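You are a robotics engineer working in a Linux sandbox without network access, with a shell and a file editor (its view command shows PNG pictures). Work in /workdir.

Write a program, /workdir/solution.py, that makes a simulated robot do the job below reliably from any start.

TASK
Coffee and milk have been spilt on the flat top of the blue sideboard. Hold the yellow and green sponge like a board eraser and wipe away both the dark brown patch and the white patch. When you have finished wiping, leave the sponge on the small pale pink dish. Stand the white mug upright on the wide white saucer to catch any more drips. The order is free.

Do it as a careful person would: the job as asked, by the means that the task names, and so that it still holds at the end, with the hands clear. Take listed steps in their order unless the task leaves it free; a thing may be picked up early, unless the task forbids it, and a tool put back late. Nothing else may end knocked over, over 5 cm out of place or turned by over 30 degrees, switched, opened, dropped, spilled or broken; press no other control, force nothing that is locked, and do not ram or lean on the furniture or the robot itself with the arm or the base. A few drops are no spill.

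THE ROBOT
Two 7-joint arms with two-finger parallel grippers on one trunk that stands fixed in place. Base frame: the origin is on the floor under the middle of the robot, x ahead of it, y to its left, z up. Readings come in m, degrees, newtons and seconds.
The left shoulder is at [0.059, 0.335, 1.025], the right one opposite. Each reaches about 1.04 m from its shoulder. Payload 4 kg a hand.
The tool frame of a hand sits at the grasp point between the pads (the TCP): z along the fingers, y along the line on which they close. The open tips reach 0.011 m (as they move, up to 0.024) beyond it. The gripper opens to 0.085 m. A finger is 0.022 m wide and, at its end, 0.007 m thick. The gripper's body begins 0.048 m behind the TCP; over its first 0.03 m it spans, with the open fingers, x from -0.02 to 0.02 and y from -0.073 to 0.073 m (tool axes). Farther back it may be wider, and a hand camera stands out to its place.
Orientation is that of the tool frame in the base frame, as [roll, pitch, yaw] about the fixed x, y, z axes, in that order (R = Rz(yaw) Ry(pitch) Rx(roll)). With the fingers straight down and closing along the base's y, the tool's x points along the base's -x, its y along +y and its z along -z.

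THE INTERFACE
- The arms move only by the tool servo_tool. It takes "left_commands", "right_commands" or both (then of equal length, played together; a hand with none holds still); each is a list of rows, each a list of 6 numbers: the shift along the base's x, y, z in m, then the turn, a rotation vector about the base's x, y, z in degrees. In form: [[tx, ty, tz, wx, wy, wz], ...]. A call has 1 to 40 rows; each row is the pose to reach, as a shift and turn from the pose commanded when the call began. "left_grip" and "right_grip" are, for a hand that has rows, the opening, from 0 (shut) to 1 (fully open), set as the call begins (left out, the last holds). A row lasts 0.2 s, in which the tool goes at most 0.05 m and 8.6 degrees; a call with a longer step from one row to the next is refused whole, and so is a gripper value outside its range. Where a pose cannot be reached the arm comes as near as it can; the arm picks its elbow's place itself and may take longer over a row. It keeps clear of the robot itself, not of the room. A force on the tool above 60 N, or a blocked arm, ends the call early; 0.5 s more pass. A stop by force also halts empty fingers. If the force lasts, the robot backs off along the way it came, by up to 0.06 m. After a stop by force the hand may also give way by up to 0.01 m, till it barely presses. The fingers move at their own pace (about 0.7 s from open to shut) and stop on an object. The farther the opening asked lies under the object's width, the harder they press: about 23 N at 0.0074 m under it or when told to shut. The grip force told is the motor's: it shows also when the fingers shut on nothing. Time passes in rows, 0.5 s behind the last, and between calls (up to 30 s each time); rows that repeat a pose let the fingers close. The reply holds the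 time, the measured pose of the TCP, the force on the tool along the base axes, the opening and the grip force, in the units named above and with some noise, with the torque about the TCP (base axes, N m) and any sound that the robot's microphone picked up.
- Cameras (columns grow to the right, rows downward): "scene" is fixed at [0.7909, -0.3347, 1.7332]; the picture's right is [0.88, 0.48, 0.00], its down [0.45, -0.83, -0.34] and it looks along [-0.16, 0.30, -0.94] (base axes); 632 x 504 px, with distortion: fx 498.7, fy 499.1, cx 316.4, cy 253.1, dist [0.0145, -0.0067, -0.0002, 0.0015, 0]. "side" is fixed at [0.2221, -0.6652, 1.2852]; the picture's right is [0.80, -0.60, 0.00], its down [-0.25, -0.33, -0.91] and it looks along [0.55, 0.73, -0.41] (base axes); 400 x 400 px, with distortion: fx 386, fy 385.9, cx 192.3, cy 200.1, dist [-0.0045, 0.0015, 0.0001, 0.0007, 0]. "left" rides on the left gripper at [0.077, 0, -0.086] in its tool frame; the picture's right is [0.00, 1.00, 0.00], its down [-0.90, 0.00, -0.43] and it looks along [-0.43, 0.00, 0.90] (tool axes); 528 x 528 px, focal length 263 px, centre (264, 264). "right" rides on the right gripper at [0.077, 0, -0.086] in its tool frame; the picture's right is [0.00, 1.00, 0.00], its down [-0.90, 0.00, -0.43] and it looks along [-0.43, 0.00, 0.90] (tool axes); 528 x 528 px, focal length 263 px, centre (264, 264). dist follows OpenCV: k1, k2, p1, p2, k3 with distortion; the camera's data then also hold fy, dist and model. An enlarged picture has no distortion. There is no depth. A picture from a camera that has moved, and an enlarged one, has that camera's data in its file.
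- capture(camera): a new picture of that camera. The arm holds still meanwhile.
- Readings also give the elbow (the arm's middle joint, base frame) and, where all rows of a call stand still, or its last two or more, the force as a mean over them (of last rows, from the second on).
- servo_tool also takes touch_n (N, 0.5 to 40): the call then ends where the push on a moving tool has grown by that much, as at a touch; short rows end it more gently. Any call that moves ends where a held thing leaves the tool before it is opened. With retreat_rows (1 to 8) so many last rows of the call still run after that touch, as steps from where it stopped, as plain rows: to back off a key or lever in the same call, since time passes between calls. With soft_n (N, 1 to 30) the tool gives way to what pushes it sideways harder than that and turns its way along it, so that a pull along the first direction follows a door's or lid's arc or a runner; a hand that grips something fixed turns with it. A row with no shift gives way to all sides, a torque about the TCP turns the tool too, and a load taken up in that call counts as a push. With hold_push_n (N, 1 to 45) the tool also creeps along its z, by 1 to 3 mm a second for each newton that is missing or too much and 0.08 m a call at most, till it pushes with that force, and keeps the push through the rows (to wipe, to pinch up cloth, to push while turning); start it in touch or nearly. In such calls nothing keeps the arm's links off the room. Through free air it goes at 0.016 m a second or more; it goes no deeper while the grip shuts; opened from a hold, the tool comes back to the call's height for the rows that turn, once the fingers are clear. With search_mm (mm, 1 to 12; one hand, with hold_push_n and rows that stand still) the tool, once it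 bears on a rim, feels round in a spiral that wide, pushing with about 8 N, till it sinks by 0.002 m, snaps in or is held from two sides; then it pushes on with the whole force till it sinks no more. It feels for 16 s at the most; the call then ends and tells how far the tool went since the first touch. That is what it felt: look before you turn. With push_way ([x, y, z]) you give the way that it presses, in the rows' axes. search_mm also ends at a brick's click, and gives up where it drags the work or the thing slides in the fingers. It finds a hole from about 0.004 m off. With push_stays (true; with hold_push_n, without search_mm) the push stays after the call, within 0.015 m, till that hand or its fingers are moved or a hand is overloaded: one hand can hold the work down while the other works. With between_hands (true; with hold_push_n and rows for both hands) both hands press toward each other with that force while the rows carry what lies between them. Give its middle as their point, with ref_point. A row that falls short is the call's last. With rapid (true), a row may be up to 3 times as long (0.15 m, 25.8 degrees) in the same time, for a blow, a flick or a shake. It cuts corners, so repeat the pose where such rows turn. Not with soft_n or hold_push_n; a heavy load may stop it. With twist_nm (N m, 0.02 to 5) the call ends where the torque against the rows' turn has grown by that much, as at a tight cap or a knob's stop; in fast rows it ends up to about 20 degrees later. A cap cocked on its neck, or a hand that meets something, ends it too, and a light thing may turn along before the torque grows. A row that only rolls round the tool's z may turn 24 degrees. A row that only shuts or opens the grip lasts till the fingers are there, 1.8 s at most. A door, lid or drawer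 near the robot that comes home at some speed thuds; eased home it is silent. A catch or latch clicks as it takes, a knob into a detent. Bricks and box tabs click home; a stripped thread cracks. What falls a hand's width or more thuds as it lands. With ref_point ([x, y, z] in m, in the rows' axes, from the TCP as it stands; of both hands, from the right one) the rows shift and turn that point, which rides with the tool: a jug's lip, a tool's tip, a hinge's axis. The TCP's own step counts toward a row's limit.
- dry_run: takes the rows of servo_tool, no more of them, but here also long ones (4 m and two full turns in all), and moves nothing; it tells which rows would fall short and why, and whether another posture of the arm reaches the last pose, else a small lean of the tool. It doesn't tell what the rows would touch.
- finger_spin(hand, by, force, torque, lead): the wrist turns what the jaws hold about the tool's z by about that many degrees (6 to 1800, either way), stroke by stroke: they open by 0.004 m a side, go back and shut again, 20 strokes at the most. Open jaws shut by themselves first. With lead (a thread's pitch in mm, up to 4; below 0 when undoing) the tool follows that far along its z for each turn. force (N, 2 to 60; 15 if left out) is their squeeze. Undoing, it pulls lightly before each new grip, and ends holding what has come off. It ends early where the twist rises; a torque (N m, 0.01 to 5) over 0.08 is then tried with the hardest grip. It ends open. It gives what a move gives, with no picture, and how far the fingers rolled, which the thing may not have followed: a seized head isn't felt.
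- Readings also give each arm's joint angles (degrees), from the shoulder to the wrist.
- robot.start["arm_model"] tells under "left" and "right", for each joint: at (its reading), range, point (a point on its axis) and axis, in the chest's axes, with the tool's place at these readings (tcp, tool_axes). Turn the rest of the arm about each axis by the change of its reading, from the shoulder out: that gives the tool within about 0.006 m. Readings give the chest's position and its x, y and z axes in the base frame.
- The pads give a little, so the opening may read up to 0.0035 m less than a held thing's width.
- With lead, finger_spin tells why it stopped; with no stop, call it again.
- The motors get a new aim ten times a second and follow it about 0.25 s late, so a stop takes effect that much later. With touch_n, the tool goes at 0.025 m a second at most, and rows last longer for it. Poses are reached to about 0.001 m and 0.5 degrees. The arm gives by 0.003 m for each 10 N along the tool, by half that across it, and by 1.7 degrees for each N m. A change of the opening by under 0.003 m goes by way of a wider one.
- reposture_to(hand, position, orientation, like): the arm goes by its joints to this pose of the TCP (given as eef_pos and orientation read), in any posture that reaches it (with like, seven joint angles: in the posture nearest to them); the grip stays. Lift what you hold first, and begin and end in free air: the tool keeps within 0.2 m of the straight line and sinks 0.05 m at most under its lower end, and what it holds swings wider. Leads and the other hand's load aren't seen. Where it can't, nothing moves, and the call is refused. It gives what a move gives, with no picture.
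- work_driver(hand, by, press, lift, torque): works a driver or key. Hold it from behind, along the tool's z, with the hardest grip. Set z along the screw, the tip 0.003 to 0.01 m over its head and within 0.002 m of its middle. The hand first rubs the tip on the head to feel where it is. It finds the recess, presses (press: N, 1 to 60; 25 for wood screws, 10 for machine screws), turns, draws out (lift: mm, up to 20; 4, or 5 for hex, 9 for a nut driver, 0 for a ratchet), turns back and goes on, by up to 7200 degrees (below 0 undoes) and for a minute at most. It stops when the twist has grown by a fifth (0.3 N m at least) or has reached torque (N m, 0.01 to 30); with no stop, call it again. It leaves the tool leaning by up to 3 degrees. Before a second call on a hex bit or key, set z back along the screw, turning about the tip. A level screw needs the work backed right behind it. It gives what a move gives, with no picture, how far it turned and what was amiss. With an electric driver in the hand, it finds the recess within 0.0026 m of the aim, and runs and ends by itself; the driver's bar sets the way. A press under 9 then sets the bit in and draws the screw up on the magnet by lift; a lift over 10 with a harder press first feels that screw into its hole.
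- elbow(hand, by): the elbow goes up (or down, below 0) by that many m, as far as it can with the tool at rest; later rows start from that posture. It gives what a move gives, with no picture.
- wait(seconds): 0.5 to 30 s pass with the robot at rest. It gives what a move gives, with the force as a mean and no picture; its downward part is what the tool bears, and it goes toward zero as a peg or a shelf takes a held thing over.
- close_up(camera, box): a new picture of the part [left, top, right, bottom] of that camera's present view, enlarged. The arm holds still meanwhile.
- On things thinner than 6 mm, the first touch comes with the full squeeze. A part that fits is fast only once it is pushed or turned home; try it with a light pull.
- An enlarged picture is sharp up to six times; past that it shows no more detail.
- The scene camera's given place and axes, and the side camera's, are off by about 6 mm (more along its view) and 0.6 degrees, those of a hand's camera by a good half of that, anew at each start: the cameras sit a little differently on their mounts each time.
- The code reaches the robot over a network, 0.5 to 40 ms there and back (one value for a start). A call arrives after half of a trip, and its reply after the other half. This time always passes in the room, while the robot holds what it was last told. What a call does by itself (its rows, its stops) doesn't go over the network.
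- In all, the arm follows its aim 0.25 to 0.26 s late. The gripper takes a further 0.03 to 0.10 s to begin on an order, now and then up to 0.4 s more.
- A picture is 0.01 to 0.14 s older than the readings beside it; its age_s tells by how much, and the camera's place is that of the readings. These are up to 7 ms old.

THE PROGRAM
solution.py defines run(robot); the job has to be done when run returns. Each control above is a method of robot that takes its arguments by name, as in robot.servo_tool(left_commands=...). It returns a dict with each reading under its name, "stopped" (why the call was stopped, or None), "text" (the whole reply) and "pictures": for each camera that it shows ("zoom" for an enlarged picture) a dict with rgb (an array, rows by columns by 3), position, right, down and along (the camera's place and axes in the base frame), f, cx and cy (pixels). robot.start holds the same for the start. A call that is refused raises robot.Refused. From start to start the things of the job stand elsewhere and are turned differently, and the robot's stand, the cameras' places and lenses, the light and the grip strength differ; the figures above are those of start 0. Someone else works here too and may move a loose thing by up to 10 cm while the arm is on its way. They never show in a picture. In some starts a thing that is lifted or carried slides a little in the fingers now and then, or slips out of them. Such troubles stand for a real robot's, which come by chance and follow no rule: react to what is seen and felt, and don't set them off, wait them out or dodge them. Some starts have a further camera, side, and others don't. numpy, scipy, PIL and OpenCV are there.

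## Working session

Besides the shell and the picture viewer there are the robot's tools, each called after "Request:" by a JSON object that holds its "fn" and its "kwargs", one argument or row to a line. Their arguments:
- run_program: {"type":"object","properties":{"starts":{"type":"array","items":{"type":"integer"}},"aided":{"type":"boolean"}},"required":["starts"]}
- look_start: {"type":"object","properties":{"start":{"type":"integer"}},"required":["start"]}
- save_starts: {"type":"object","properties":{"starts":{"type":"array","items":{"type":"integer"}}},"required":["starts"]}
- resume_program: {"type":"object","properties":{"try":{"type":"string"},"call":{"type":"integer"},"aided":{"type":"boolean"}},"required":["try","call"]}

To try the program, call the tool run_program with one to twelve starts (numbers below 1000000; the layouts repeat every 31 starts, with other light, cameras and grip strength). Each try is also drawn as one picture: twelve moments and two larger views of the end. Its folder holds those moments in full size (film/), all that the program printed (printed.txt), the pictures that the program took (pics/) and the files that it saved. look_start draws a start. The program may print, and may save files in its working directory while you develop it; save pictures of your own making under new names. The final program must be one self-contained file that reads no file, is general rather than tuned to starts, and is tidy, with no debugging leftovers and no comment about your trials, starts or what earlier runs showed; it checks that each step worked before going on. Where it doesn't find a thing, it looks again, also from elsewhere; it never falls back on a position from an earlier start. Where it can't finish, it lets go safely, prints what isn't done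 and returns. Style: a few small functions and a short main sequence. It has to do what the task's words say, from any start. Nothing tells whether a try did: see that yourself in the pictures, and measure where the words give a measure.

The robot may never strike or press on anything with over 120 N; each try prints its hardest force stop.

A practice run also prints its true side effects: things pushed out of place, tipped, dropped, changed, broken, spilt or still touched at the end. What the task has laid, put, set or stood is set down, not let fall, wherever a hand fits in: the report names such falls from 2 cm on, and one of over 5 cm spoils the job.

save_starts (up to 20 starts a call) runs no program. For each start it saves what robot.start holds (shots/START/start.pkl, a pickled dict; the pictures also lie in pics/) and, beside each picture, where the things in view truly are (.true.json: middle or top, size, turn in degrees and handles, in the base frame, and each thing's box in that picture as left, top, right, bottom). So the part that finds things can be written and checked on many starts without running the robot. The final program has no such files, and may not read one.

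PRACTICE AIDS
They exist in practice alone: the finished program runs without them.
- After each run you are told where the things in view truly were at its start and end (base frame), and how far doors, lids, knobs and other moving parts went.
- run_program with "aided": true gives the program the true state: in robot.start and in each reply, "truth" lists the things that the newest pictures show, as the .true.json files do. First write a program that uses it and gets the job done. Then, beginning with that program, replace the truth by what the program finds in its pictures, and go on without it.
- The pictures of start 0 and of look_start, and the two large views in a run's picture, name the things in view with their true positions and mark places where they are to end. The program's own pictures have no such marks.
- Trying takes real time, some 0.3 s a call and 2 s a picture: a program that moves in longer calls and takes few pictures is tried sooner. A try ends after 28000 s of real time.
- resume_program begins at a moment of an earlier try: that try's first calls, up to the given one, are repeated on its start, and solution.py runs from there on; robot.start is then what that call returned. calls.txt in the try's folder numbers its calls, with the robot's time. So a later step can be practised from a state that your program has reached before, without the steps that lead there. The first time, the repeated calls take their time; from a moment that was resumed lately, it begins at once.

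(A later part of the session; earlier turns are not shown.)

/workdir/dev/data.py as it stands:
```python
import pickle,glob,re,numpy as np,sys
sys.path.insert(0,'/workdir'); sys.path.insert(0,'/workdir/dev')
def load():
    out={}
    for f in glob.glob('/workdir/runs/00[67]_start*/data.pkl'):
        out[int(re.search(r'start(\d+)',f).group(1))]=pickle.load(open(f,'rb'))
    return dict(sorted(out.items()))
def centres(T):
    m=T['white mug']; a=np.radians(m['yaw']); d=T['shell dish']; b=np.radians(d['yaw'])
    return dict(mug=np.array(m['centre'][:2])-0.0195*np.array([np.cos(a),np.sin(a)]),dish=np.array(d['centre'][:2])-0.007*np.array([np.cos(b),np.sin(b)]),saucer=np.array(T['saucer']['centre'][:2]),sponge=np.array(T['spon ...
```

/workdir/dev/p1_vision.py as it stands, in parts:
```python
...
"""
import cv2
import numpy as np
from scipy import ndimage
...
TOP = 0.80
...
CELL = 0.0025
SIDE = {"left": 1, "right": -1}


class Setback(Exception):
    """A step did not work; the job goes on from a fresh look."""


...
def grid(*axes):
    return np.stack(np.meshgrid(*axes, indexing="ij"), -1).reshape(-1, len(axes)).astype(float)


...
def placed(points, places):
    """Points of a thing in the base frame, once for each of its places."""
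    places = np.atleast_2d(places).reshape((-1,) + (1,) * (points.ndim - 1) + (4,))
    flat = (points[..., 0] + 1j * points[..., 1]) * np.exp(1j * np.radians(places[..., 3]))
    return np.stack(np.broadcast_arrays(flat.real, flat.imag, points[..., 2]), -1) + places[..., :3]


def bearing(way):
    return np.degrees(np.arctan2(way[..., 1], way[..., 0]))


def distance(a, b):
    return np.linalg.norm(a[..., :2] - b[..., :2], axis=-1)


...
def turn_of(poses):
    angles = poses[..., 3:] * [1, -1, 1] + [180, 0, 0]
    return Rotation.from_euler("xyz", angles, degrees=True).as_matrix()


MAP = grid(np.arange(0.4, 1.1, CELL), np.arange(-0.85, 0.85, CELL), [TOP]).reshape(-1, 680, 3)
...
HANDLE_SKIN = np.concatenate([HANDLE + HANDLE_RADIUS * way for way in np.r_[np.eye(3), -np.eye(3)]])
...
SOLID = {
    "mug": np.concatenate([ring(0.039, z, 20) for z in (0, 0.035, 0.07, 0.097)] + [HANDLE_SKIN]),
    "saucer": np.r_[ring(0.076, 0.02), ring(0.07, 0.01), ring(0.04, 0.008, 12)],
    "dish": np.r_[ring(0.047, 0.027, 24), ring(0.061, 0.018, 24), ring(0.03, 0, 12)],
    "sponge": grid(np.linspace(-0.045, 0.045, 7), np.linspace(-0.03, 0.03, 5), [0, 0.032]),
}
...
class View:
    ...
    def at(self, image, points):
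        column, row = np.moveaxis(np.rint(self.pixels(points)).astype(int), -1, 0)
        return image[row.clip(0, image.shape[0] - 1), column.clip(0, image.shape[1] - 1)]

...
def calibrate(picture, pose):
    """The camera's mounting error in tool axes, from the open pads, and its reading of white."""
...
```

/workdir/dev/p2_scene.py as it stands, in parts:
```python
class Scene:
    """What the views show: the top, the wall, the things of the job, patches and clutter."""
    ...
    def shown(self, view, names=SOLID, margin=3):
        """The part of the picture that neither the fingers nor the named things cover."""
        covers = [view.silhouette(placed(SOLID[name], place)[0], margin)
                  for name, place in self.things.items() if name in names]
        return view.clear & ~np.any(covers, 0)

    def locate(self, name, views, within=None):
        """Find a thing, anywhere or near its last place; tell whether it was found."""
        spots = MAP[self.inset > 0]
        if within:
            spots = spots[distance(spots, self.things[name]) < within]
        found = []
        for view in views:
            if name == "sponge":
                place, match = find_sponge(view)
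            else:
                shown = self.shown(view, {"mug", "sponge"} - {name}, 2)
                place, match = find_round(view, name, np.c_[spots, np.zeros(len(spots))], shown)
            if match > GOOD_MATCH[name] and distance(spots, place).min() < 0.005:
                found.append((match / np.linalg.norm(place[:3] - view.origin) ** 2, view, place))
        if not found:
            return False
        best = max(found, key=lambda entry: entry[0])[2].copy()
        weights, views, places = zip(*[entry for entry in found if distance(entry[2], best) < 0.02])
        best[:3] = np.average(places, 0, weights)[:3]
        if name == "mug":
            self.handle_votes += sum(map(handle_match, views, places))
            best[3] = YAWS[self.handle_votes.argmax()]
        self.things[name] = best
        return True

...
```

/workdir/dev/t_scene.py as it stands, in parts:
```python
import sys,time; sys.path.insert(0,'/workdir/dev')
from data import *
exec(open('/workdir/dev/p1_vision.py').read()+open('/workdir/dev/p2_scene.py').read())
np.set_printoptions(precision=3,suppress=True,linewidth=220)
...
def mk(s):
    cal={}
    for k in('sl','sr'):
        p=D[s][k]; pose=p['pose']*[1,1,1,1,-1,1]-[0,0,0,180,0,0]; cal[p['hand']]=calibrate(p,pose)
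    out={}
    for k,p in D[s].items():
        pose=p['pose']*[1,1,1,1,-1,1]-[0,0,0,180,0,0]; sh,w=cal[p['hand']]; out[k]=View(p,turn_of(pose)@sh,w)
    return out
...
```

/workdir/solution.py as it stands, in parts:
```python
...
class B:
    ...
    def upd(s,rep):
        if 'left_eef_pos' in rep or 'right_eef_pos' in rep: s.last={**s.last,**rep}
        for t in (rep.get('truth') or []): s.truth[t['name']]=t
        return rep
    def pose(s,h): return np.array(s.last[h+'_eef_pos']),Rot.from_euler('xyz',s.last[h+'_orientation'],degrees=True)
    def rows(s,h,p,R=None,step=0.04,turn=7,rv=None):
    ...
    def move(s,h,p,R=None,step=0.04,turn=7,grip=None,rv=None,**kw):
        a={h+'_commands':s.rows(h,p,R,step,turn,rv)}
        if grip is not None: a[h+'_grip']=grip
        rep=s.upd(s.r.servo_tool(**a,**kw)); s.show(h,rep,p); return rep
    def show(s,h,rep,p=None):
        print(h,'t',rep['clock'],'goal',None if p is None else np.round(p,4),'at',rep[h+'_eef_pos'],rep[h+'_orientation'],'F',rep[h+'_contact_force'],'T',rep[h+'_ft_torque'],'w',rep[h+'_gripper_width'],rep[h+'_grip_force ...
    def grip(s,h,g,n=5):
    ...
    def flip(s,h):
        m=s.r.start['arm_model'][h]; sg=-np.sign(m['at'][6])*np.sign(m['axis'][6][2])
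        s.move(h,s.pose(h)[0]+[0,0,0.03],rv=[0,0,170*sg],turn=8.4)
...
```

View /workdir/m1.png

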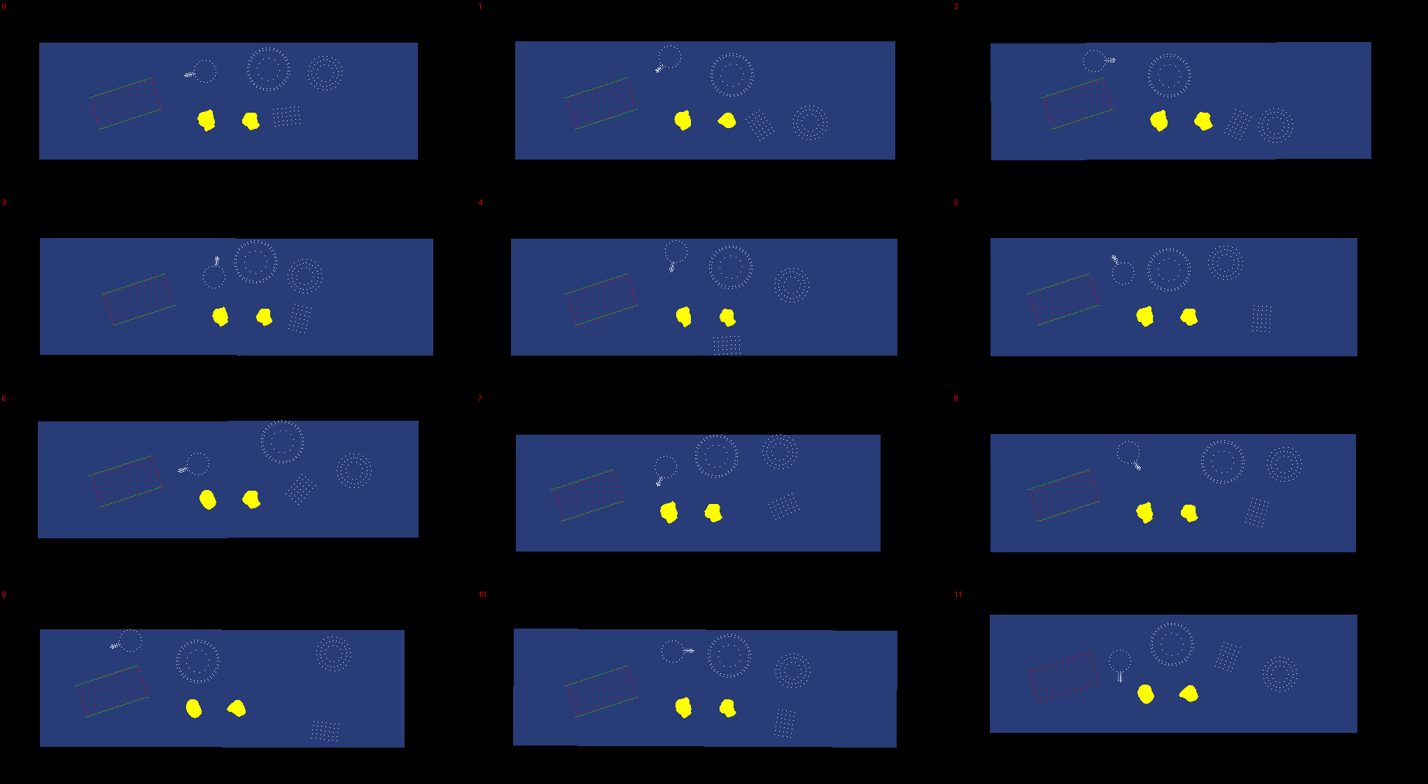

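```bash
cd /workdir && cat > dev/p3_act.py <<'EOF'


# ---------------------------------------------------------------- planning

HAND = np.array([[[-11, 42.5, -30], [11, 55, 12]], [[-20, 44, -60], [20, 75, -25]],
                 [[-20, 32, -60], [20, 75, -36]], [[-20, -75, -100], [20, 75, -47]],
                 [[-38, -38, -100], [38, 38, -78]], [[-56, -20, -150], [98, 20, -85]],
                 [[-47, -47, -350], [47, 47, -100]]]) / 1000
BULK = {"mug": np.array([[[-39, -18, 0], [39, 18, 97]], [[-18, -39, 0], [18, 39, 97]],
                         [[-31, -31, 0], [31, 31, 97]], [[39, -6, 20], [76, 6, 89]]]) / 1000,
        "sponge": np.array([[[-45, -36, 0], [45, 36, 50]]]) / 1000}
HEADINGS = np.arange(-90, 91, 5)
SUPPORT = {"mug": "saucer", "sponge": "dish"}
SEAT = {"mug": 0.006, "sponge": 0.026}
HOLD = {"mug": 0.083, "sponge": 0.032}
SQUEEZE = {"mug": 0.066, "sponge": 0.041}
LEANS = {"mug": np.arange(10, 81, 5), "sponge": np.arange(0, 51, 5)}
Grip = namedtuple("Grip", "hand name height lean yaw")


def gap(poses, boxes, obstacles, wall):
    """For each pose, the least gap from its boxes (mirrored in y) to the obstacles and the wall."""
    turns = turn_of(poses)
    local = (obstacles - poses[:, None, :3]) @ turns
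    local[..., 1] = abs(local[..., 1])
    corners = np.concatenate([grid(*box.T) for box in boxes])
    ahead = np.r_[corners, corners * [1, -1, 1]] @ turns[:, 0].T + poses[:, 0]
    gaps = [np.maximum(low - local, local - high).max(2).min(1) for low, high in boxes]
    return np.min(gaps + [wall - ahead.max(0)], 0)


def strain(hand, poses, obstacles, wall, grip=None):
    """How awkward each pose is: 1 or more where it is out of reach or touches something."""
    out = poses[:, :3] - [0.059, 0.335 * SIDE[hand], 1.025]
    spare = 0.735 - np.linalg.norm(out - 0.31 * turn_of(poses)[:, :, 2], axis=1)
    room = gap(poses, HAND[1:] if grip else HAND, obstacles, wall)
    if grip:
        loads = poses * [1, 1, 1, 0, 0, 1] + [0, 0, -grip.height, 180, 0, grip.yaw]
        room = np.minimum(room, gap(loads, BULK[grip.name], obstacles, wall + 0.005))
    return np.exp(-spare / 0.015) + np.exp(-room / 0.006) + ((poses[:, 5] - bearing(out)) / 200) ** 2


def holding_at(spots, height, leans, headings=HEADINGS):
    """Hand poses that hold a thing upright with its foot at each of the spots."""
    return np.concatenate([grid([x], [y], [z + height], [0], leans, headings) for x, y, z in spots])


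def seat_of(scene, name):
    return np.r_[scene.things[SUPPORT[name]][:2], TOP + SEAT[name]]


def grasps(scene, name, hand, goals):
    """Ways to take a thing with their costs, which count the goals to be reached with it."""
    x, y, _, yaw = scene.things[name]
    z = TOP + HOLD[name] + SEAT[name] * (distance(scene.things[name], seat_of(scene, name)) < 0.04)
    if name == "mug":
        poses = grid([x], [y], [z, z + 0.005], [0], LEANS[name], HEADINGS)
        own = HANDLE_SKIN
    else:
        headings = (yaw + np.r_[-20:21:5, 160:201:5] + 180) % 360 - 180
        poses = grid([x], [y], [z], [0, -8, 8, -15, 15], LEANS[name], headings[abs(headings) < 115])
        own = SOLID[name]
    obstacles = np.r_[scene.obstacles(name), placed(own, [x, y, z - HOLD[name], yaw])[0]]
    cost = strain(hand, poses, obstacles, scene.wall)
    poses, cost = poses[cost < 1], cost[cost < 1]
    cost += ((poses[:, 4] - 30) / 120) ** 2 + abs(poses[:, 3]) / 8 + 40 * (poses[:, 2] - z)
    for goal in goals:
        there = strain(hand, holding_at([goal], HOLD[name], LEANS[name]), scene.obstacles(name), scene.wall)
        there = there.reshape(len(LEANS[name]), -1).min(1)
        cost += np.interp(poses[:, 4], LEANS[name], np.where(there < 1, there, 3))
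    return [(value, hand, pose) for value, pose in zip(cost, poses)]


def backed(pose, way):
    """The pose drawn back along the fingers; from 0.1 m on, also raised above all things."""
    back = pose - np.r_[way * turn_of(pose)[:, 2], 0, 0, 0]
    back[2] = max(back[2], TOP + 0.15 * (way >= 0.1))
    return back


def plan_grasp(arms, scene, name, hands, goals):
    ways = sorted((way for hand in hands for way in grasps(scene, name, hand, goals)), key=lambda way: way[0])
    for _, hand, pose in ways[:5] + ways[5:100:5]:
        if arms.can_reach(hand, backed(pose, 0.11), pose, pose + 0.03 * UP):
            return hand, pose
    raise Setback(f"no hand gets at the {name}")


def plan_seat(scene, grip, spots, extra=0.0, avoid=()):
    """The easiest hand pose that sets the held thing down on one of the spots, or None."""
    poses = holding_at(spots, grip.height, [grip.lean], HEADINGS[::2])
    obstacles = np.concatenate([scene.obstacles(grip.name), *avoid])
    cost = strain(grip.hand, poses + 0.025 * UP, obstacles, scene.wall, grip)
    cost = np.maximum(cost, strain(grip.hand, poses, obstacles, scene.wall))
    best = (cost + 9 * (cost > 1) + np.repeat(extra, len(poses) // np.size(extra))).argmin()
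    return poses[best] if cost[best] <= 1 else None


def plan_carry(scene, grip, start, goal):
    """The lowest way, straight or with one bend, on which hand and load pass all things."""
    obstacles, ways = scene.obstacles(grip.name), []
    aside = np.r_[np.cross(goal[:3] - start[:3], UP[:3]), 0, 0, 0] / (distance(start, goal) + 0.01)
    for lift, bend in grid([0.025, 0.04, 0.065, 0.09, 0.125], [0, -0.04, 0.04, -0.09, 0.09, -0.15, 0.15]):
        way = np.array([start, (start + goal) / 2 + bend * aside, goal])
        way[:, 2] = TOP + grip.height + np.maximum(lift, way[:, 2] - TOP - grip.height + 0.015)
        cost = strain(grip.hand, between(way, 0.02), obstacles, scene.wall, grip).max()
        ways.append((cost + 10 * lift + abs(bend), cost, way))
    _, cost, way = min(ways, key=lambda entry: entry[0])
    if cost > 2:
        raise Setback(f"there is no free way for the {grip.name}")
    return way


def plan_strokes(scene, grip, patch):
    """The turning points of strokes across the patch, in three lanes, as wide as there is room."""
    middle, scales, plans = (patch.min(0) + patch.max(0)) / 2, np.linspace(1, 0, 9), []
    for heading in HEADINGS[::2]:
        along, across, _ = abs(placed(patch - middle, [0, 0, 0, -heading])[0]).max(0)
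        ends = grid(np.array([-1, 0, 1]) * max(along - 0.025, 0.01), np.array([-1, 1]) * (across + 0.012), [0])
        spots = placed(ends[:, None] * scales[:, None], np.r_[middle, heading]).reshape(-1, 3)
        poses = holding_at(spots, grip.height, [grip.lean], [heading])
        cost = strain(grip.hand, poses, scene.obstacles(grip.name), scene.wall, grip)
        widest = (cost.reshape(len(ends), -1) < 0.5).argmax(1)
        chosen = widest + np.arange(len(ends)) * len(scales)
        if cost[chosen].max() < 0.5:
            plans.append((cost[chosen].mean() - scales[widest].sum(), poses[chosen]))
    if not plans:
        raise Setback("the sponge, as it is held, does not get at a patch")
    return min(plans, key=lambda plan: plan[0])[1]


# ---------------------------------------------------------------- moving

def between(poses, step):
    """The poses after the first, with more put in so that no step is longer than given."""
    poses = np.c_[np.array(poses)[:, :5], np.unwrap(np.array(poses)[:, 5], period=360)]
    spans = np.diff(poses, axis=0)
    counts = np.maximum(np.linalg.norm(spans[:, :3], axis=1), np.linalg.norm(spans[:, 3:], axis=1) / 150)
    return np.concatenate([np.linspace(a, b, int(count / step) + 2)[1:]
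                           for a, b, count in zip(poses, poses[1:], counts)])


def rows(start, poses):
    turns = Rotation.from_matrix(turn_of(poses) @ turn_of(start).T).as_rotvec(degrees=True)
    return np.c_[poses[:, :3] - start[:3], turns].tolist()


class Arms:
    """The robot, moved by poses; every call checks for a stop and for a lost load."""

    def __init__(self, robot):
        self.robot, self.readings, self.grip, self.cameras = robot, robot.start, None, {}

    def pose(self, hand):
        roll, pitch, yaw = self.readings[hand + "_orientation"]
        return np.r_[self.readings[hand + "_eef_pos"], roll % 360 - 180, -pitch, yaw]

    def can_reach(self, hand, *poses):
        reply = self.robot.dry_run(**{hand + "_commands": rows(self.pose(hand), np.array(poses))})
        return "every row is in reach" in reply["text"]

    def send(self, hand, commands, **options):
        self.readings = self.robot.servo_tool(**{hand + "_commands": commands}, **options)
        if self.grip and self.readings[self.grip.hand + "_grip_force"] < 1.5:
            name, self.grip = self.grip.name, None
            raise Setback(f"the {name} is not in the fingers")
        if self.readings["stopped"] and "touch_n" not in options:
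            raise Setback(self.readings["stopped"])

    def follow(self, hand, poses, step, **options):
        start = self.pose(hand)
        path = between([start, *poses, poses[-1], poses[-1]], step)
        for part in np.array_split(path, len(path) // 40 + 1):
            self.send(hand, rows(start, part), **options)
            start = part[-1]
            if self.readings["stopped"]:
                return

    def move(self, hand, *poses, step=0.04):
        for way, allowed in ((poses, 0.002), (poses[-1:], 0.008)):
            self.follow(hand, way, step)
            if np.linalg.norm(self.pose(hand)[:3] - poses[-1][:3]) < allowed:
                return
        raise Setback(f"the {hand} hand fell short of its aim")

    def feel(self, hand, pose, newtons):
        """Go slowly toward the pose; tell whether something was touched on the way."""
        self.follow(hand, [pose], 0.01, touch_n=newtons)
        return bool(self.readings["stopped"])

    def set_opening(self, hand, width):
        self.send(hand, [[0] * 6] * 6, **{hand + "_grip": width / 0.085})

    def make_way(self, busy, *poses):
        """Bring the other hand to where it is clear of the poses and has a view of them."""
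        side = -SIDE[busy]
        y = side * (max(side * pose[1] for pose in poses) + 0.36)
        self.move(OTHER[busy], np.array([0.57, np.clip(y, -0.65, 0.65), 1.17, 0, 28, -15 * side]))

    def view(self, hand):
        picture, pose = self.robot.capture(camera=hand)["pictures"][hand], self.pose(hand)
        if hand not in self.cameras:
            self.cameras[hand] = calibrate(picture, pose)
        shift, white = self.cameras[hand]
        return View(picture, turn_of(pose) @ shift, white)


# ---------------------------------------------------------------- steps

def turn_cameras_up(arms):
    """Turn both hands a quarter of the way round, in the sense that their wrists have room for."""
    for hand in SIDE:
        model = arms.robot.start["arm_model"][hand]
        heading = 90 * np.sign(model["at"][6] * model["axis"][6][2])
        arms.move(hand, np.r_[arms.pose(hand)[:2], 1.12, 0, 0, heading])


def survey(arms):
    """Look over the whole top with both hands, from other places till all things are found."""
    for x, y, z, lean in LOOKOUTS:
        for hand in sorted(SIDE, key=lambda hand: -SIDE[hand] * arms.pose(hand)[1]):
            arms.move(hand, np.array([x, y * SIDE[hand], z, 0, lean, 0]))
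        scene = Scene([arms.view(hand) for hand in SIDE])
        missing = set(SOLID) - set(scene.things)
        if not missing:
            return scene
    raise Setback("not found: " + ", ".join(sorted(missing)))


def look_closer(arms, scene, hand, name):
    if not scene.locate(name, [arms.view(hand)], within=0.02):
        raise Setback(f"the {name} is no longer where it was")


def take(arms, scene, name, goals):
    """Grasp a thing, looking at it twice more on the way in."""
    hand, grasp = plan_grasp(arms, scene, name, SIDE, goals)
    arms.make_way(hand, grasp)
    arms.move(hand, backed(grasp, 0.11))
    look_closer(arms, scene, hand, name)
    hand, grasp = plan_grasp(arms, scene, name, [hand], goals)
    arms.move(hand, backed(grasp, 0.11), backed(grasp, 0.06))
    look_closer(arms, scene, hand, name)
    grasp[:2] = scene.things[name][:2]
    arms.move(hand, backed(grasp, 0.05))
    if arms.feel(hand, grasp, 4):
        raise Setback(f"the open hand met something on its way to the {name}")
    foot = TOP + SEAT[name] * (distance(grasp, seat_of(scene, name)) < 0.04)
    yaw = scene.things[name][3] - grasp[5] if name == "mug" else 0
    arms.grip = Grip(hand, name, grasp[2] - foot, grasp[4], yaw)
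    arms.set_opening(hand, SQUEEZE[name])
    return grasp


def carry(arms, scene, goal):
    """Bring the held thing to just above a pose."""
    hand = arms.grip.hand
    way = plan_carry(scene, arms.grip, arms.pose(hand), goal)
    arms.make_way(hand, *way)
    arms.move(hand, *way, step=0.02)


def touch_down(arms):
    hand, name, height = arms.grip[:3]
    low = arms.pose(hand)
    low[2] = TOP + height - 0.012
    if not arms.feel(hand, low, 3 if name == "mug" else 2):
        raise Setback(f"the {name} met nothing on its way down")


def let_go(arms):
    """Set down what is held, open the fingers and draw low hands back."""
    if arms.grip:
        with suppress(Setback):
            touch_down(arms)
    arms.grip = None
    for hand in SIDE:
        if arms.readings[hand + "_gripper_width"] < 0.082:
            arms.set_opening(hand, 0.085)
        pose = arms.pose(hand)
        if pose[2] < TOP + 0.14:
            arms.move(hand, backed(pose, 0.06), backed(pose, 0.11), step=0.015)


def put_aside(arms, scene):
    """Set the held thing down on a free spot near the middle, to be taken anew."""
    spots = MAP[::12, ::12][scene.inset[::12, ::12] > 0.06]
    spots = spots[distance(spots, MIDDLE) < 0.25]
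    patches = [patch[::10] + [0, 0, 0.03] for patch in scene.patches]
    flat = [placed(SOLID[name], scene.things[name])[0] + [0, 0, 0.03] for name in SUPPORT.values()]
    goal = plan_seat(scene, arms.grip, spots, 3 * distance(spots, MIDDLE), patches + flat)
    if goal is not None:
        carry(arms, scene, goal)
    raise Setback(f"the {arms.grip.name} has to be taken anew")


def hover(arms, scene):
    """Bring the held thing over its saucer or dish, and follow that if it has been moved."""
    grip = arms.grip
    for _ in range(4):
        seat = seat_of(scene, grip.name)
        goal = plan_seat(scene, grip, [seat])
        if goal is None:
            put_aside(arms, scene)
        carry(arms, scene, goal)
        arms.make_way(grip.hand, goal)
        pose, view = arms.pose(grip.hand), arms.view(OTHER[grip.hand])
        scene.things[grip.name] = np.r_[pose[:2], pose[2] - grip.height, pose[5] + grip.yaw]
        if not scene.locate(SUPPORT[grip.name], [view], within=0.13):
            break
        if distance(seat_of(scene, grip.name), seat) < 0.01:
            return view
    put_aside(arms, scene)


def scrub(arms, scene, patch):
    hand = arms.grip.hand
    strokes = plan_strokes(scene, arms.grip, patch)
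    carry(arms, scene, strokes[0])
    touch_down(arms)
    if arms.pose(hand)[2] > strokes[0, 2] + 0.014:
        raise Setback("the sponge does not lie flat on the top")
    strokes[:, 2] = arms.pose(hand)[2]
    arms.follow(hand, np.tile(strokes, (3, 1)), 0.016, hold_push_n=6, push_way=[0, 0, -1])


def stand_mug(arms, scene):
    take(arms, scene, "mug", [seat_of(scene, "mug")])
    hover(arms, scene)
    touch_down(arms)


def wipe(arms, scene, spills):
    """Wipe till nothing shows of the spills any more, then lay the sponge on the dish."""
    grasp = take(arms, scene, "sponge", [spill.mean(0) for spill in spills] + [seat_of(scene, "sponge")])
    if grasp[3]:
        put_aside(arms, scene)
    for _ in range(3):
        for spill in sorted(spills, key=lambda spill: -distance(spill.mean(0), scene.things["dish"])):
            scrub(arms, scene, spill)
        view = hover(arms, scene)
        spills = [spill for spill in spills if stained(scene, [view], spill)]
        if not spills:
            break
    touch_down(arms)


def stained(scene, views, spill):
    return any((view.at(~view.blue & scene.shown(view), spill)).sum() > 10 for view in views)


def is_seated(scene, name):
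    return distance(scene.things[name], seat_of(scene, name)) < (0.012 if name == "mug" else 0.018)


def run(robot):
    arms, spills, undone = Arms(robot), [], ["anything"]
    turn_cameras_up(arms)
    for _ in range(10):
        try:
            let_go(arms)
            scene = survey(arms)
            spills = spills or scene.patches
            dirty = [spill for spill in spills if stained(scene, scene.views, spill)]
            if not is_seated(scene, "mug"):
                stand_mug(arms, scene)
            elif dirty or not is_seated(scene, "sponge"):
                wipe(arms, scene, dirty)
            else:
                print("done")
                return
        except (Setback, robot.Refused) as trouble:
            print("Setback:", trouble)
    let_go(arms)
    print("Not done")
EOF
python3 - <<'EOF'
s=open('/workdir/dev/p1_vision.py').read()
s=s.replace('import cv2\n','from collections import namedtuple\nfrom contextlib import suppress\n\nimport cv2\n',1)
s=s.replace('SIDE = {"left": 1, "right": -1}\n','''SIDE = {"left": 1, "right": -1}
OTHER = {"left": "right", "right": "left"}
UP = np.array([0, 0, 1.0, 0, 0, 0])
MIDDLE = np.array([0.72, 0])
LOOKOUTS = [(0.59, 0.22, 1.168, 28), (0.62, 0.33, 1.12, 30), (0.62, 0.13, 1.10, 35), (0.52, 0.28, 1.2, 30)]
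''')
open('/workdir/dev/p1_vision.py','w').write(s)
EOF
cat > dev/hook.py <<'EOF'


# ======== development hook
import pickle as _pk, time as _tm, traceback as _tb
_run = run
_LOG = []
_VIEWS = []
_TRUTH = {}
def _log(*a):
    _LOG.append(' '.join(str(x) for x in a))
class _Spy:
    def __init__(s, r): s.r = r; s.start = r.start; s.Refused = r.Refused; s.n = 0
    def __getattr__(s, name):
        def call(**kw):
            rep = getattr(s.r, name)(**kw); s.n += 1
            for t in rep.get('truth') or []: _TRUTH[t['name']] = t
            if name == 'servo_tool':
                h = 'left' if 'left_commands' in kw else 'right'
                _log('  #%d' % s.n, 't', rep['clock'], h[0], len(kw[h + '_commands']), {k: v for k, v in kw.items() if 'commands' not in k} or '', rep[h + '_eef_pos'], rep[h + '_orientation'], 'F', rep[h + '_contact_force'], 'T', rep[h + '_ft_torque'], 'w', rep[h + '_gripper_width'], rep[h + '_grip_force'], rep['stopped'] or '', '|', rep['text'].split('clock')[0].strip()[:300].replace('\n', ' '), [l for l in rep['text'].split('\n') if 'sound' in l.lower() or 'heard' in l.lower()] or '')
            elif name == 'dry_run': _log('  #%d' % s.n, 'dry', rep['text'][:200].replace('\n', ' '))
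            else: _log('  #%d' % s.n, name, kw)
            return rep
        return call
def _wrap(name, show=lambda r, a: ''):
    f = globals()[name]
    def g(*a, **k):
        _log('>', name); t = _tm.process_time(); r = f(*a, **k); _log('<', name, '%.1fs' % (_tm.process_time() - t), show(r, a)); return r
    globals()[name] = g
np.set_printoptions(precision=3, suppress=True, linewidth=250)
for _n in ('plan_grasp', 'plan_seat', 'plan_carry', 'plan_strokes', 'stained', 'is_seated'): _wrap(_n, lambda r, a: str(r).replace('\n', ''))
for _n in ('take', 'hover', 'scrub', 'let_go', 'put_aside'): _wrap(_n)
_wrap('survey', lambda r, a: (r.things, [(p.mean(0)[:2], len(p)) for p in r.patches]))
_loc = Scene.locate
def _locate(s, name, views, *a, **k):
    r = _loc(s, name, views, *a, **k); _log('    locate', name, r, s.things.get(name)); return r
Scene.locate = _locate
_fr, _fs = find_round, find_sponge
def find_round(view, name, *a):
    r = _fr(view, name, *a); _log('      ', name, r[0], '%.2f' % r[1]); return r
def find_sponge(view):
    r = _fs(view); _log('       sponge', r[0], '%.2f' % r[1]); return r
_V = View
class View(_V):
    def __init__(s, picture, shift=0.0, white=0.0):
        _V.__init__(s, picture, shift, white)
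        if np.ndim(shift): _VIEWS.append(dict(picture=picture, shift=shift, white=white, truth=dict(_TRUTH))); _log('    view', len(_VIEWS) - 1, {k[-6:]: v['centre'] + [v.get('yaw'), v.get('tilt')] for k, v in _TRUTH.items()})
_print = print
def print(*a):
    _log('PRINT', *a); _print(*a)
def run(robot):
    try: _run(_Spy(robot))
    except Exception: _log(_tb.format_exc()); _print(_tb.format_exc())
    finally:
        open('log.txt', 'w').write('\n'.join(_LOG)); _pk.dump(_VIEWS, open('views.pkl', 'wb'))
EOF
cat > build.sh <<'EOF'
#!/bin/bash
cd /workdir
cat dev/p1_vision.py dev/p2_scene.py dev/p3_act.py > dev/clean.py
cat dev/clean.py dev/hook.py > solution.py
python3 -m py_compile solution.py && wc -l dev/clean.py
EOF
chmod +x build.sh && ./build.sh
cat > dev/t_plan.py <<'EOF'
import sys,time; sys.path.insert(0,'/workdir/dev')
from t_scene import mk,D
from clean import *
np.set_printoptions(precision=3,suppress=True,linewidth=220)
class A:
    def can_reach(s,*a): return True
for s in D:
    VV=mk(s); sc=Scene([VV['sl'],VV['sr']]); t=time.time()
    ways=sorted((w for h in SIDE for w in grasps(sc,'mug',h,[seat_of(sc,'mug')])),key=lambda w:w[0]); c,h,g=ways[0]
    grip=Grip(h,'mug',g[2]-TOP,g[4],sc.things['mug'][3]-g[5]); goal=plan_seat(sc,grip,[seat_of(sc,'mug')])
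    txt='%d mug %s c%.2f z%.3f lean %d head %d rel %d'%(s,h,c,g[2],g[4],g[5],(grip.yaw+180)%360-180)
    if goal is not None:
        w=plan_carry(sc,grip,g,goal); txt+=' -> %d lift %.3f bend %.2f st %.2f'%(goal[5],w[1,2]-g[2],distance(w[1],(w[0]+w[2])/2),strain(h,between(w,.02),sc.obstacles('mug'),sc.wall,grip).max())
        sc.things['mug']=np.r_[goal[:2],.806,goal[5]+grip.yaw]
    ways=sorted((w for h in SIDE for w in grasps(sc,'sponge',h,[p.mean(0) for p in sc.patches]+[seat_of(sc,'sponge')])),key=lambda w:w[0]); c,h,g=ways[0]
    grip=Grip(h,'sponge',.032,g[4],0)
    txt+=' | sponge %s c%.2f tw %d lean %d head %d mis %d'%(h,c,g[3],g[4],g[5],(g[5]-sc.things['sponge'][3]+90)%180-90)
    for p in sc.patches[::-1]:
        st=plan_strokes(sc,grip,p); w=plan_carry(sc,grip,g,st[0]); g=st[-1]
        txt+=' | l%.3f h%d %s'%(w[1,2]-.832,st[0,5],np.round(distance(st[::2],st[1::2])*1000))
    goal=plan_seat(sc,grip,[seat_of(sc,'sponge')])
    txt+=' | dish %s'%(None if goal is None else (goal[5],round(plan_carry(sc,grip,g,goal)[1,2]-.832,3)),)
    print(txt.replace('np.float64',''),'%.1fs'%(time.time()-t))
EOF
python3 dev/t_plan.py
```

```text
665 dev/clean.py
0 mug right c0.22 z0.883 lean 65 head 60 rel 42 -> 20 lift 0.040 bend 0.00 st 0.04 | sponge right c0.40 tw 0 lean 30 head 96 mis 0 | l0.025 h20 [84. 84. 84.] | l0.025 h40 [99. 99. 99.] | dish ((-10.0), (0.028)) 4.2s
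1 mug left c0.18 z0.883 lean 40 head -25 rel 163 -> -30 lift 0.040 bend 0.00 st 0.08 | sponge right c0.23 tw 0 lean 20 head 33 mis 0 | l0.025 h10 [89. 89. 89.] | l0.025 h40 [97. 97. 97.] | dish ((10.0), (0.028)) 3.8s
2 mug left c0.32 z0.883 lean 40 head -40 rel -47 -> -20 lift 0.040 bend 0.00 st 0.14 | sponge right c0.26 tw 0 lean 30 head -26 mis 0 | l0.025 h30 [85. 85. 85.] | l0.025 h10 [83. 83. 83.] | dish ((-10.0), (0.028)) 3.9s
3 mug left c0.04 z0.883 lean 50 head -10 rel 1 -> -40 lift 0.040 bend 0.00 st 0.06 | sponge right c0.23 tw 0 lean 30 head -14 mis 0 | l0.025 h20 [79. 79. 79.] | l0.025 h30 [84. 84. 84.] | dish ((10.0), (0.04)) 3.5s
4 mug left c0.16 z0.883 lean 40 head -5 rel 170 -> -30 lift 0.040 bend 0.04 st 0.13 | sponge right c0.33 tw 0 lean 20 head 93 mis 0 | l0.025 h20 [77. 77. 77.] | l0.025 h40 [92. 92. 92.] | dish ((0.0), (0.04)) 4.4s
5 mug left c0.03 z0.883 lean 35 head 15 rel 15 -> -20 lift 0.040 bend 0.00 st 0.05 | sponge right c0.25 tw 0 lean 30 head -3 mis 0 | l0.025 h30 [87. 87. 87.] | l0.025 h50 [102. 102. 102.] | dish ((20.0), (0.04)) 3.7s
6 mug right c0.32 z0.883 lean 70 head 65 rel 46 -> 10 lift 0.040 bend 0.00 st 0.05 | sponge right c0.28 tw 0 lean 30 head -40 mis 0 | l0.025 h20 [84. 84. 84.] | l0.025 h30 [76. 76. 76.] | dish ((0.0), (0.028)) 4.0s
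7 mug left c0.14 z0.883 lean 40 head -15 rel 171 -> -20 lift 0.040 bend 0.00 st 0.09 | sponge right c0.38 tw 0 lean 40 head -66 mis 0 | l0.025 h30 [87. 87. 87.] | l0.025 h40 [99. 99. 99.] | dish ((0.0), (0.028)) 4.1s
8 mug left c0.27 z0.883 lean 45 head 25 rel -172 -> -30 lift 0.040 bend 0.00 st 0.12 | sponge right c0.24 tw 0 lean 30 head -16 mis 0 | l0.025 h30 [81. 81. 81.] | l0.025 h40 [98. 98. 98.] | dish ((0.0), (0.028)) 4.1s
9 mug left c0.71 z0.888 lean 40 head -10 rel 118 -> -10 lift 0.025 bend 0.00 st 0.72 | sponge right c0.39 tw 0 lean 30 head 82 mis 0 | l0.025 h30 [84. 84. 84.] | l0.025 h20 [75. 75. 75.] | dish ((-10.0), (0.028)) 4.1s
10 mug left c0.17 z0.883 lean 60 head -55 rel -32 -> -30 lift 0.040 bend 0.00 st 0.06 | sponge right c0.22 tw 0 lean 30 head -9 mis 0 | l0.025 h20 [84. 84. 84.] | l0.025 h40 [91. 91. 91.] | dish ((10.0), (0.028)) 3.7s
11 mug left c0.16 z0.883 lean 40 head 15 rel 165 -> -20 lift 0.040 bend 0.00 st 0.09 | sponge right c0.30 tw 0 lean 40 head -20 mis 0 | l0.025 h30 [89. 89. 89.] | l0.025 h40 [83. 83. 83.] | dish ((10.0), (0.028)) 3.9s
12 mug left c0.33 z0.883 lean 50 head -10 rel 175 -> -20 lift 0.040 bend 0.08 st 0.10 | sponge right c0.31 tw 0 lean 45 head -14 mis 0 | l0.025 h20 [85. 85. 85.] | l0.025 h30 [93. 93. 93.] | dish ((0.0), (0.028)) 3.6s
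13 mug left c0.10 z0.883 lean 60 head -35 rel -10 -> -30 lift 0.040 bend 0.00 st 0.05 | sponge right c0.27 tw 0 lean 40 head -36 mis 0 | l0.025 h20 [85. 85. 85.] | l0.025 h30 [91. 91. 91.] | dish ((-10.0), (0.028)) 3.8s
14 mug right c0.15 z0.883 lean 40 head 30 rel 174 -> 20 lift 0.040 bend 0.00 st 0.05 | sponge right c0.40 tw 0 lean 30 head -98 mis 0 | l0.040 h10 [86. 86. 86.] | l0.025 h30 [92. 92. 92.] | dish ((0.0), (0.028)) 4.4s
16 mug left c0.02 z0.883 lean 40 head -15 rel 0 -> -20 lift 0.040 bend 0.04 st 0.04 | sponge right c0.22 tw 0 lean 20 head 13 mis 0 | l0.025 h20 [86. 86. 86.] | l0.025 h40 [75. 75. 75.] | dish ((0.0), (0.028)) 3.7s
17 mug left c0.83 z0.888 lean 60 head -10 rel 157 -> -30 lift 0.040 bend 0.00 st 0.24 | sponge right c0.64 tw 0 lean 30 head -81 mis 14 | l0.040 h0 [84. 84. 84.] | l0.025 h30 [92. 92. 92.] | dish ((0.0), (0.028)) 4.2s
18 mug left c0.02 z0.883 lean 40 head -15 rel 3 -> -30 lift 0.040 bend 0.00 st 0.04 | sponge right c0.40 tw 0 lean 30 head -84 mis 0 | l0.025 h20 [86. 86. 86.] | l0.025 h30 [94. 94. 94.] | dish ((20.0), (0.04)) 4.3s
19 mug left c0.41 z0.883 lean 40 head -15 rel 132 -> -20 lift 0.025 bend 0.00 st 0.49 | sponge left c0.39 tw 0 lean 45 head -72 mis 0 | l0.025 h-30 [90. 90. 90.] | l0.025 h-20 [94. 94. 94.] | dish ((-30.0), (0.028)) 4.1s
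```

```bash
cd /workdir && sed -i 's/grid(\[0.025, 0.04, 0.065, 0.09, 0.125\]/grid([0.02, 0.03, 0.04, 0.06, 0.09, 0.125]/; s/cost + 10 \* lift + abs(bend)/cost + 20 * lift + 2 * abs(bend)/' dev/p3_act.py && ./build.sh
```

```text
665 dev/clean.py
```

Request:
{"fn": "run_program", "kwargs": {
  "starts": [0,11],
  "aided": true
}}

```text
start 0: the program ran to its end; ended at 479 s after 270 calls; force stops 0; side effects: none; picture: runs/008_start0/film.png
truly, at the start (base frame, m): sponge middle [0.684, -0.175, 0.816]; shell dish middle [0.831, -0.312, 0.814], turned 166.0 degrees; white mug middle [0.842, 0.133, 0.849], turned 102.0 degrees; saucer middle [0.851, -0.111, 0.81], turned 156.0 degrees
truly, at the end (base frame, m): sponge middle [0.828, -0.31, 0.842]; shell dish middle [0.831, -0.312, 0.814], turned 166.0 degrees; white mug middle [0.864, -0.094, 0.855], turned 63.0 degrees; saucer middle [0.851, -0.111, 0.81], turned 156.0 degrees; tissue box middle [0.729, 0.402, 0.836], turned -72.0 degrees
truly, parts that move: top wrapping sideboard drawer slides from 0 (shut) to 308 (open) mm: 0 at the start, 0 to 0 on the way, 0 at the end; middle wrapping sideboard drawer slides from 0 (shut) to 308 (open) mm: 0 at the start, 0 to 0 on the way, 0 at the end
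Setback: the sponge has to be taken anew
Setback: the sponge has to be taken anew
Setback: the sponge has to be taken anew
Setback: not found: dish
Setback: not found: dish
Setback: not found: dish
Setback: not found: dish
Setback: not found: dish
Not done

start 11: the program ran to its end; ended at 595 s after 303 calls; force stops 0; side effects: shell dish was pushed out of place; picture: runs/008_start11/film.png
truly, at the start (base frame, m): sponge middle [0.85, -0.135, 0.816]; shell dish middle [0.795, -0.315, 0.814], turned 60.0 degrees; white mug middle [0.818, 0.248, 0.849], turned 178.0 degrees; saucer middle [0.893, 0.063, 0.81], turned -40.0 degrees
truly, at the end (base frame, m): sponge middle [0.786, -0.454, 0.842]; shell dish middle [0.793, -0.448, 0.814], turned 37.0 degrees; white mug middle [0.88, 0.065, 0.855], turned 173.0 degrees; saucer middle [0.893, 0.063, 0.81], turned -40.0 degrees
truly, parts that move: top wrapping sideboard drawer slides from 0 (shut) to 308 (open) mm: 0 at the start, 0 to 0 on the way, 0 at the end; middle wrapping sideboard drawer slides from 0 (shut) to 308 (open) mm: 0 at the start, 0 to 0 on the way, 0 at the end
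Setback: the sponge has to be taken anew
Setback: the sponge has to be taken anew
Setback: the sponge has to be taken anew
Setback: the sponge has to be taken anew
Setback: the sponge has to be taken anew
Setback: the sponge has to be taken anew
Setback: the sponge has to be taken anew
Setback: the sponge has to be taken anew
Not done
```

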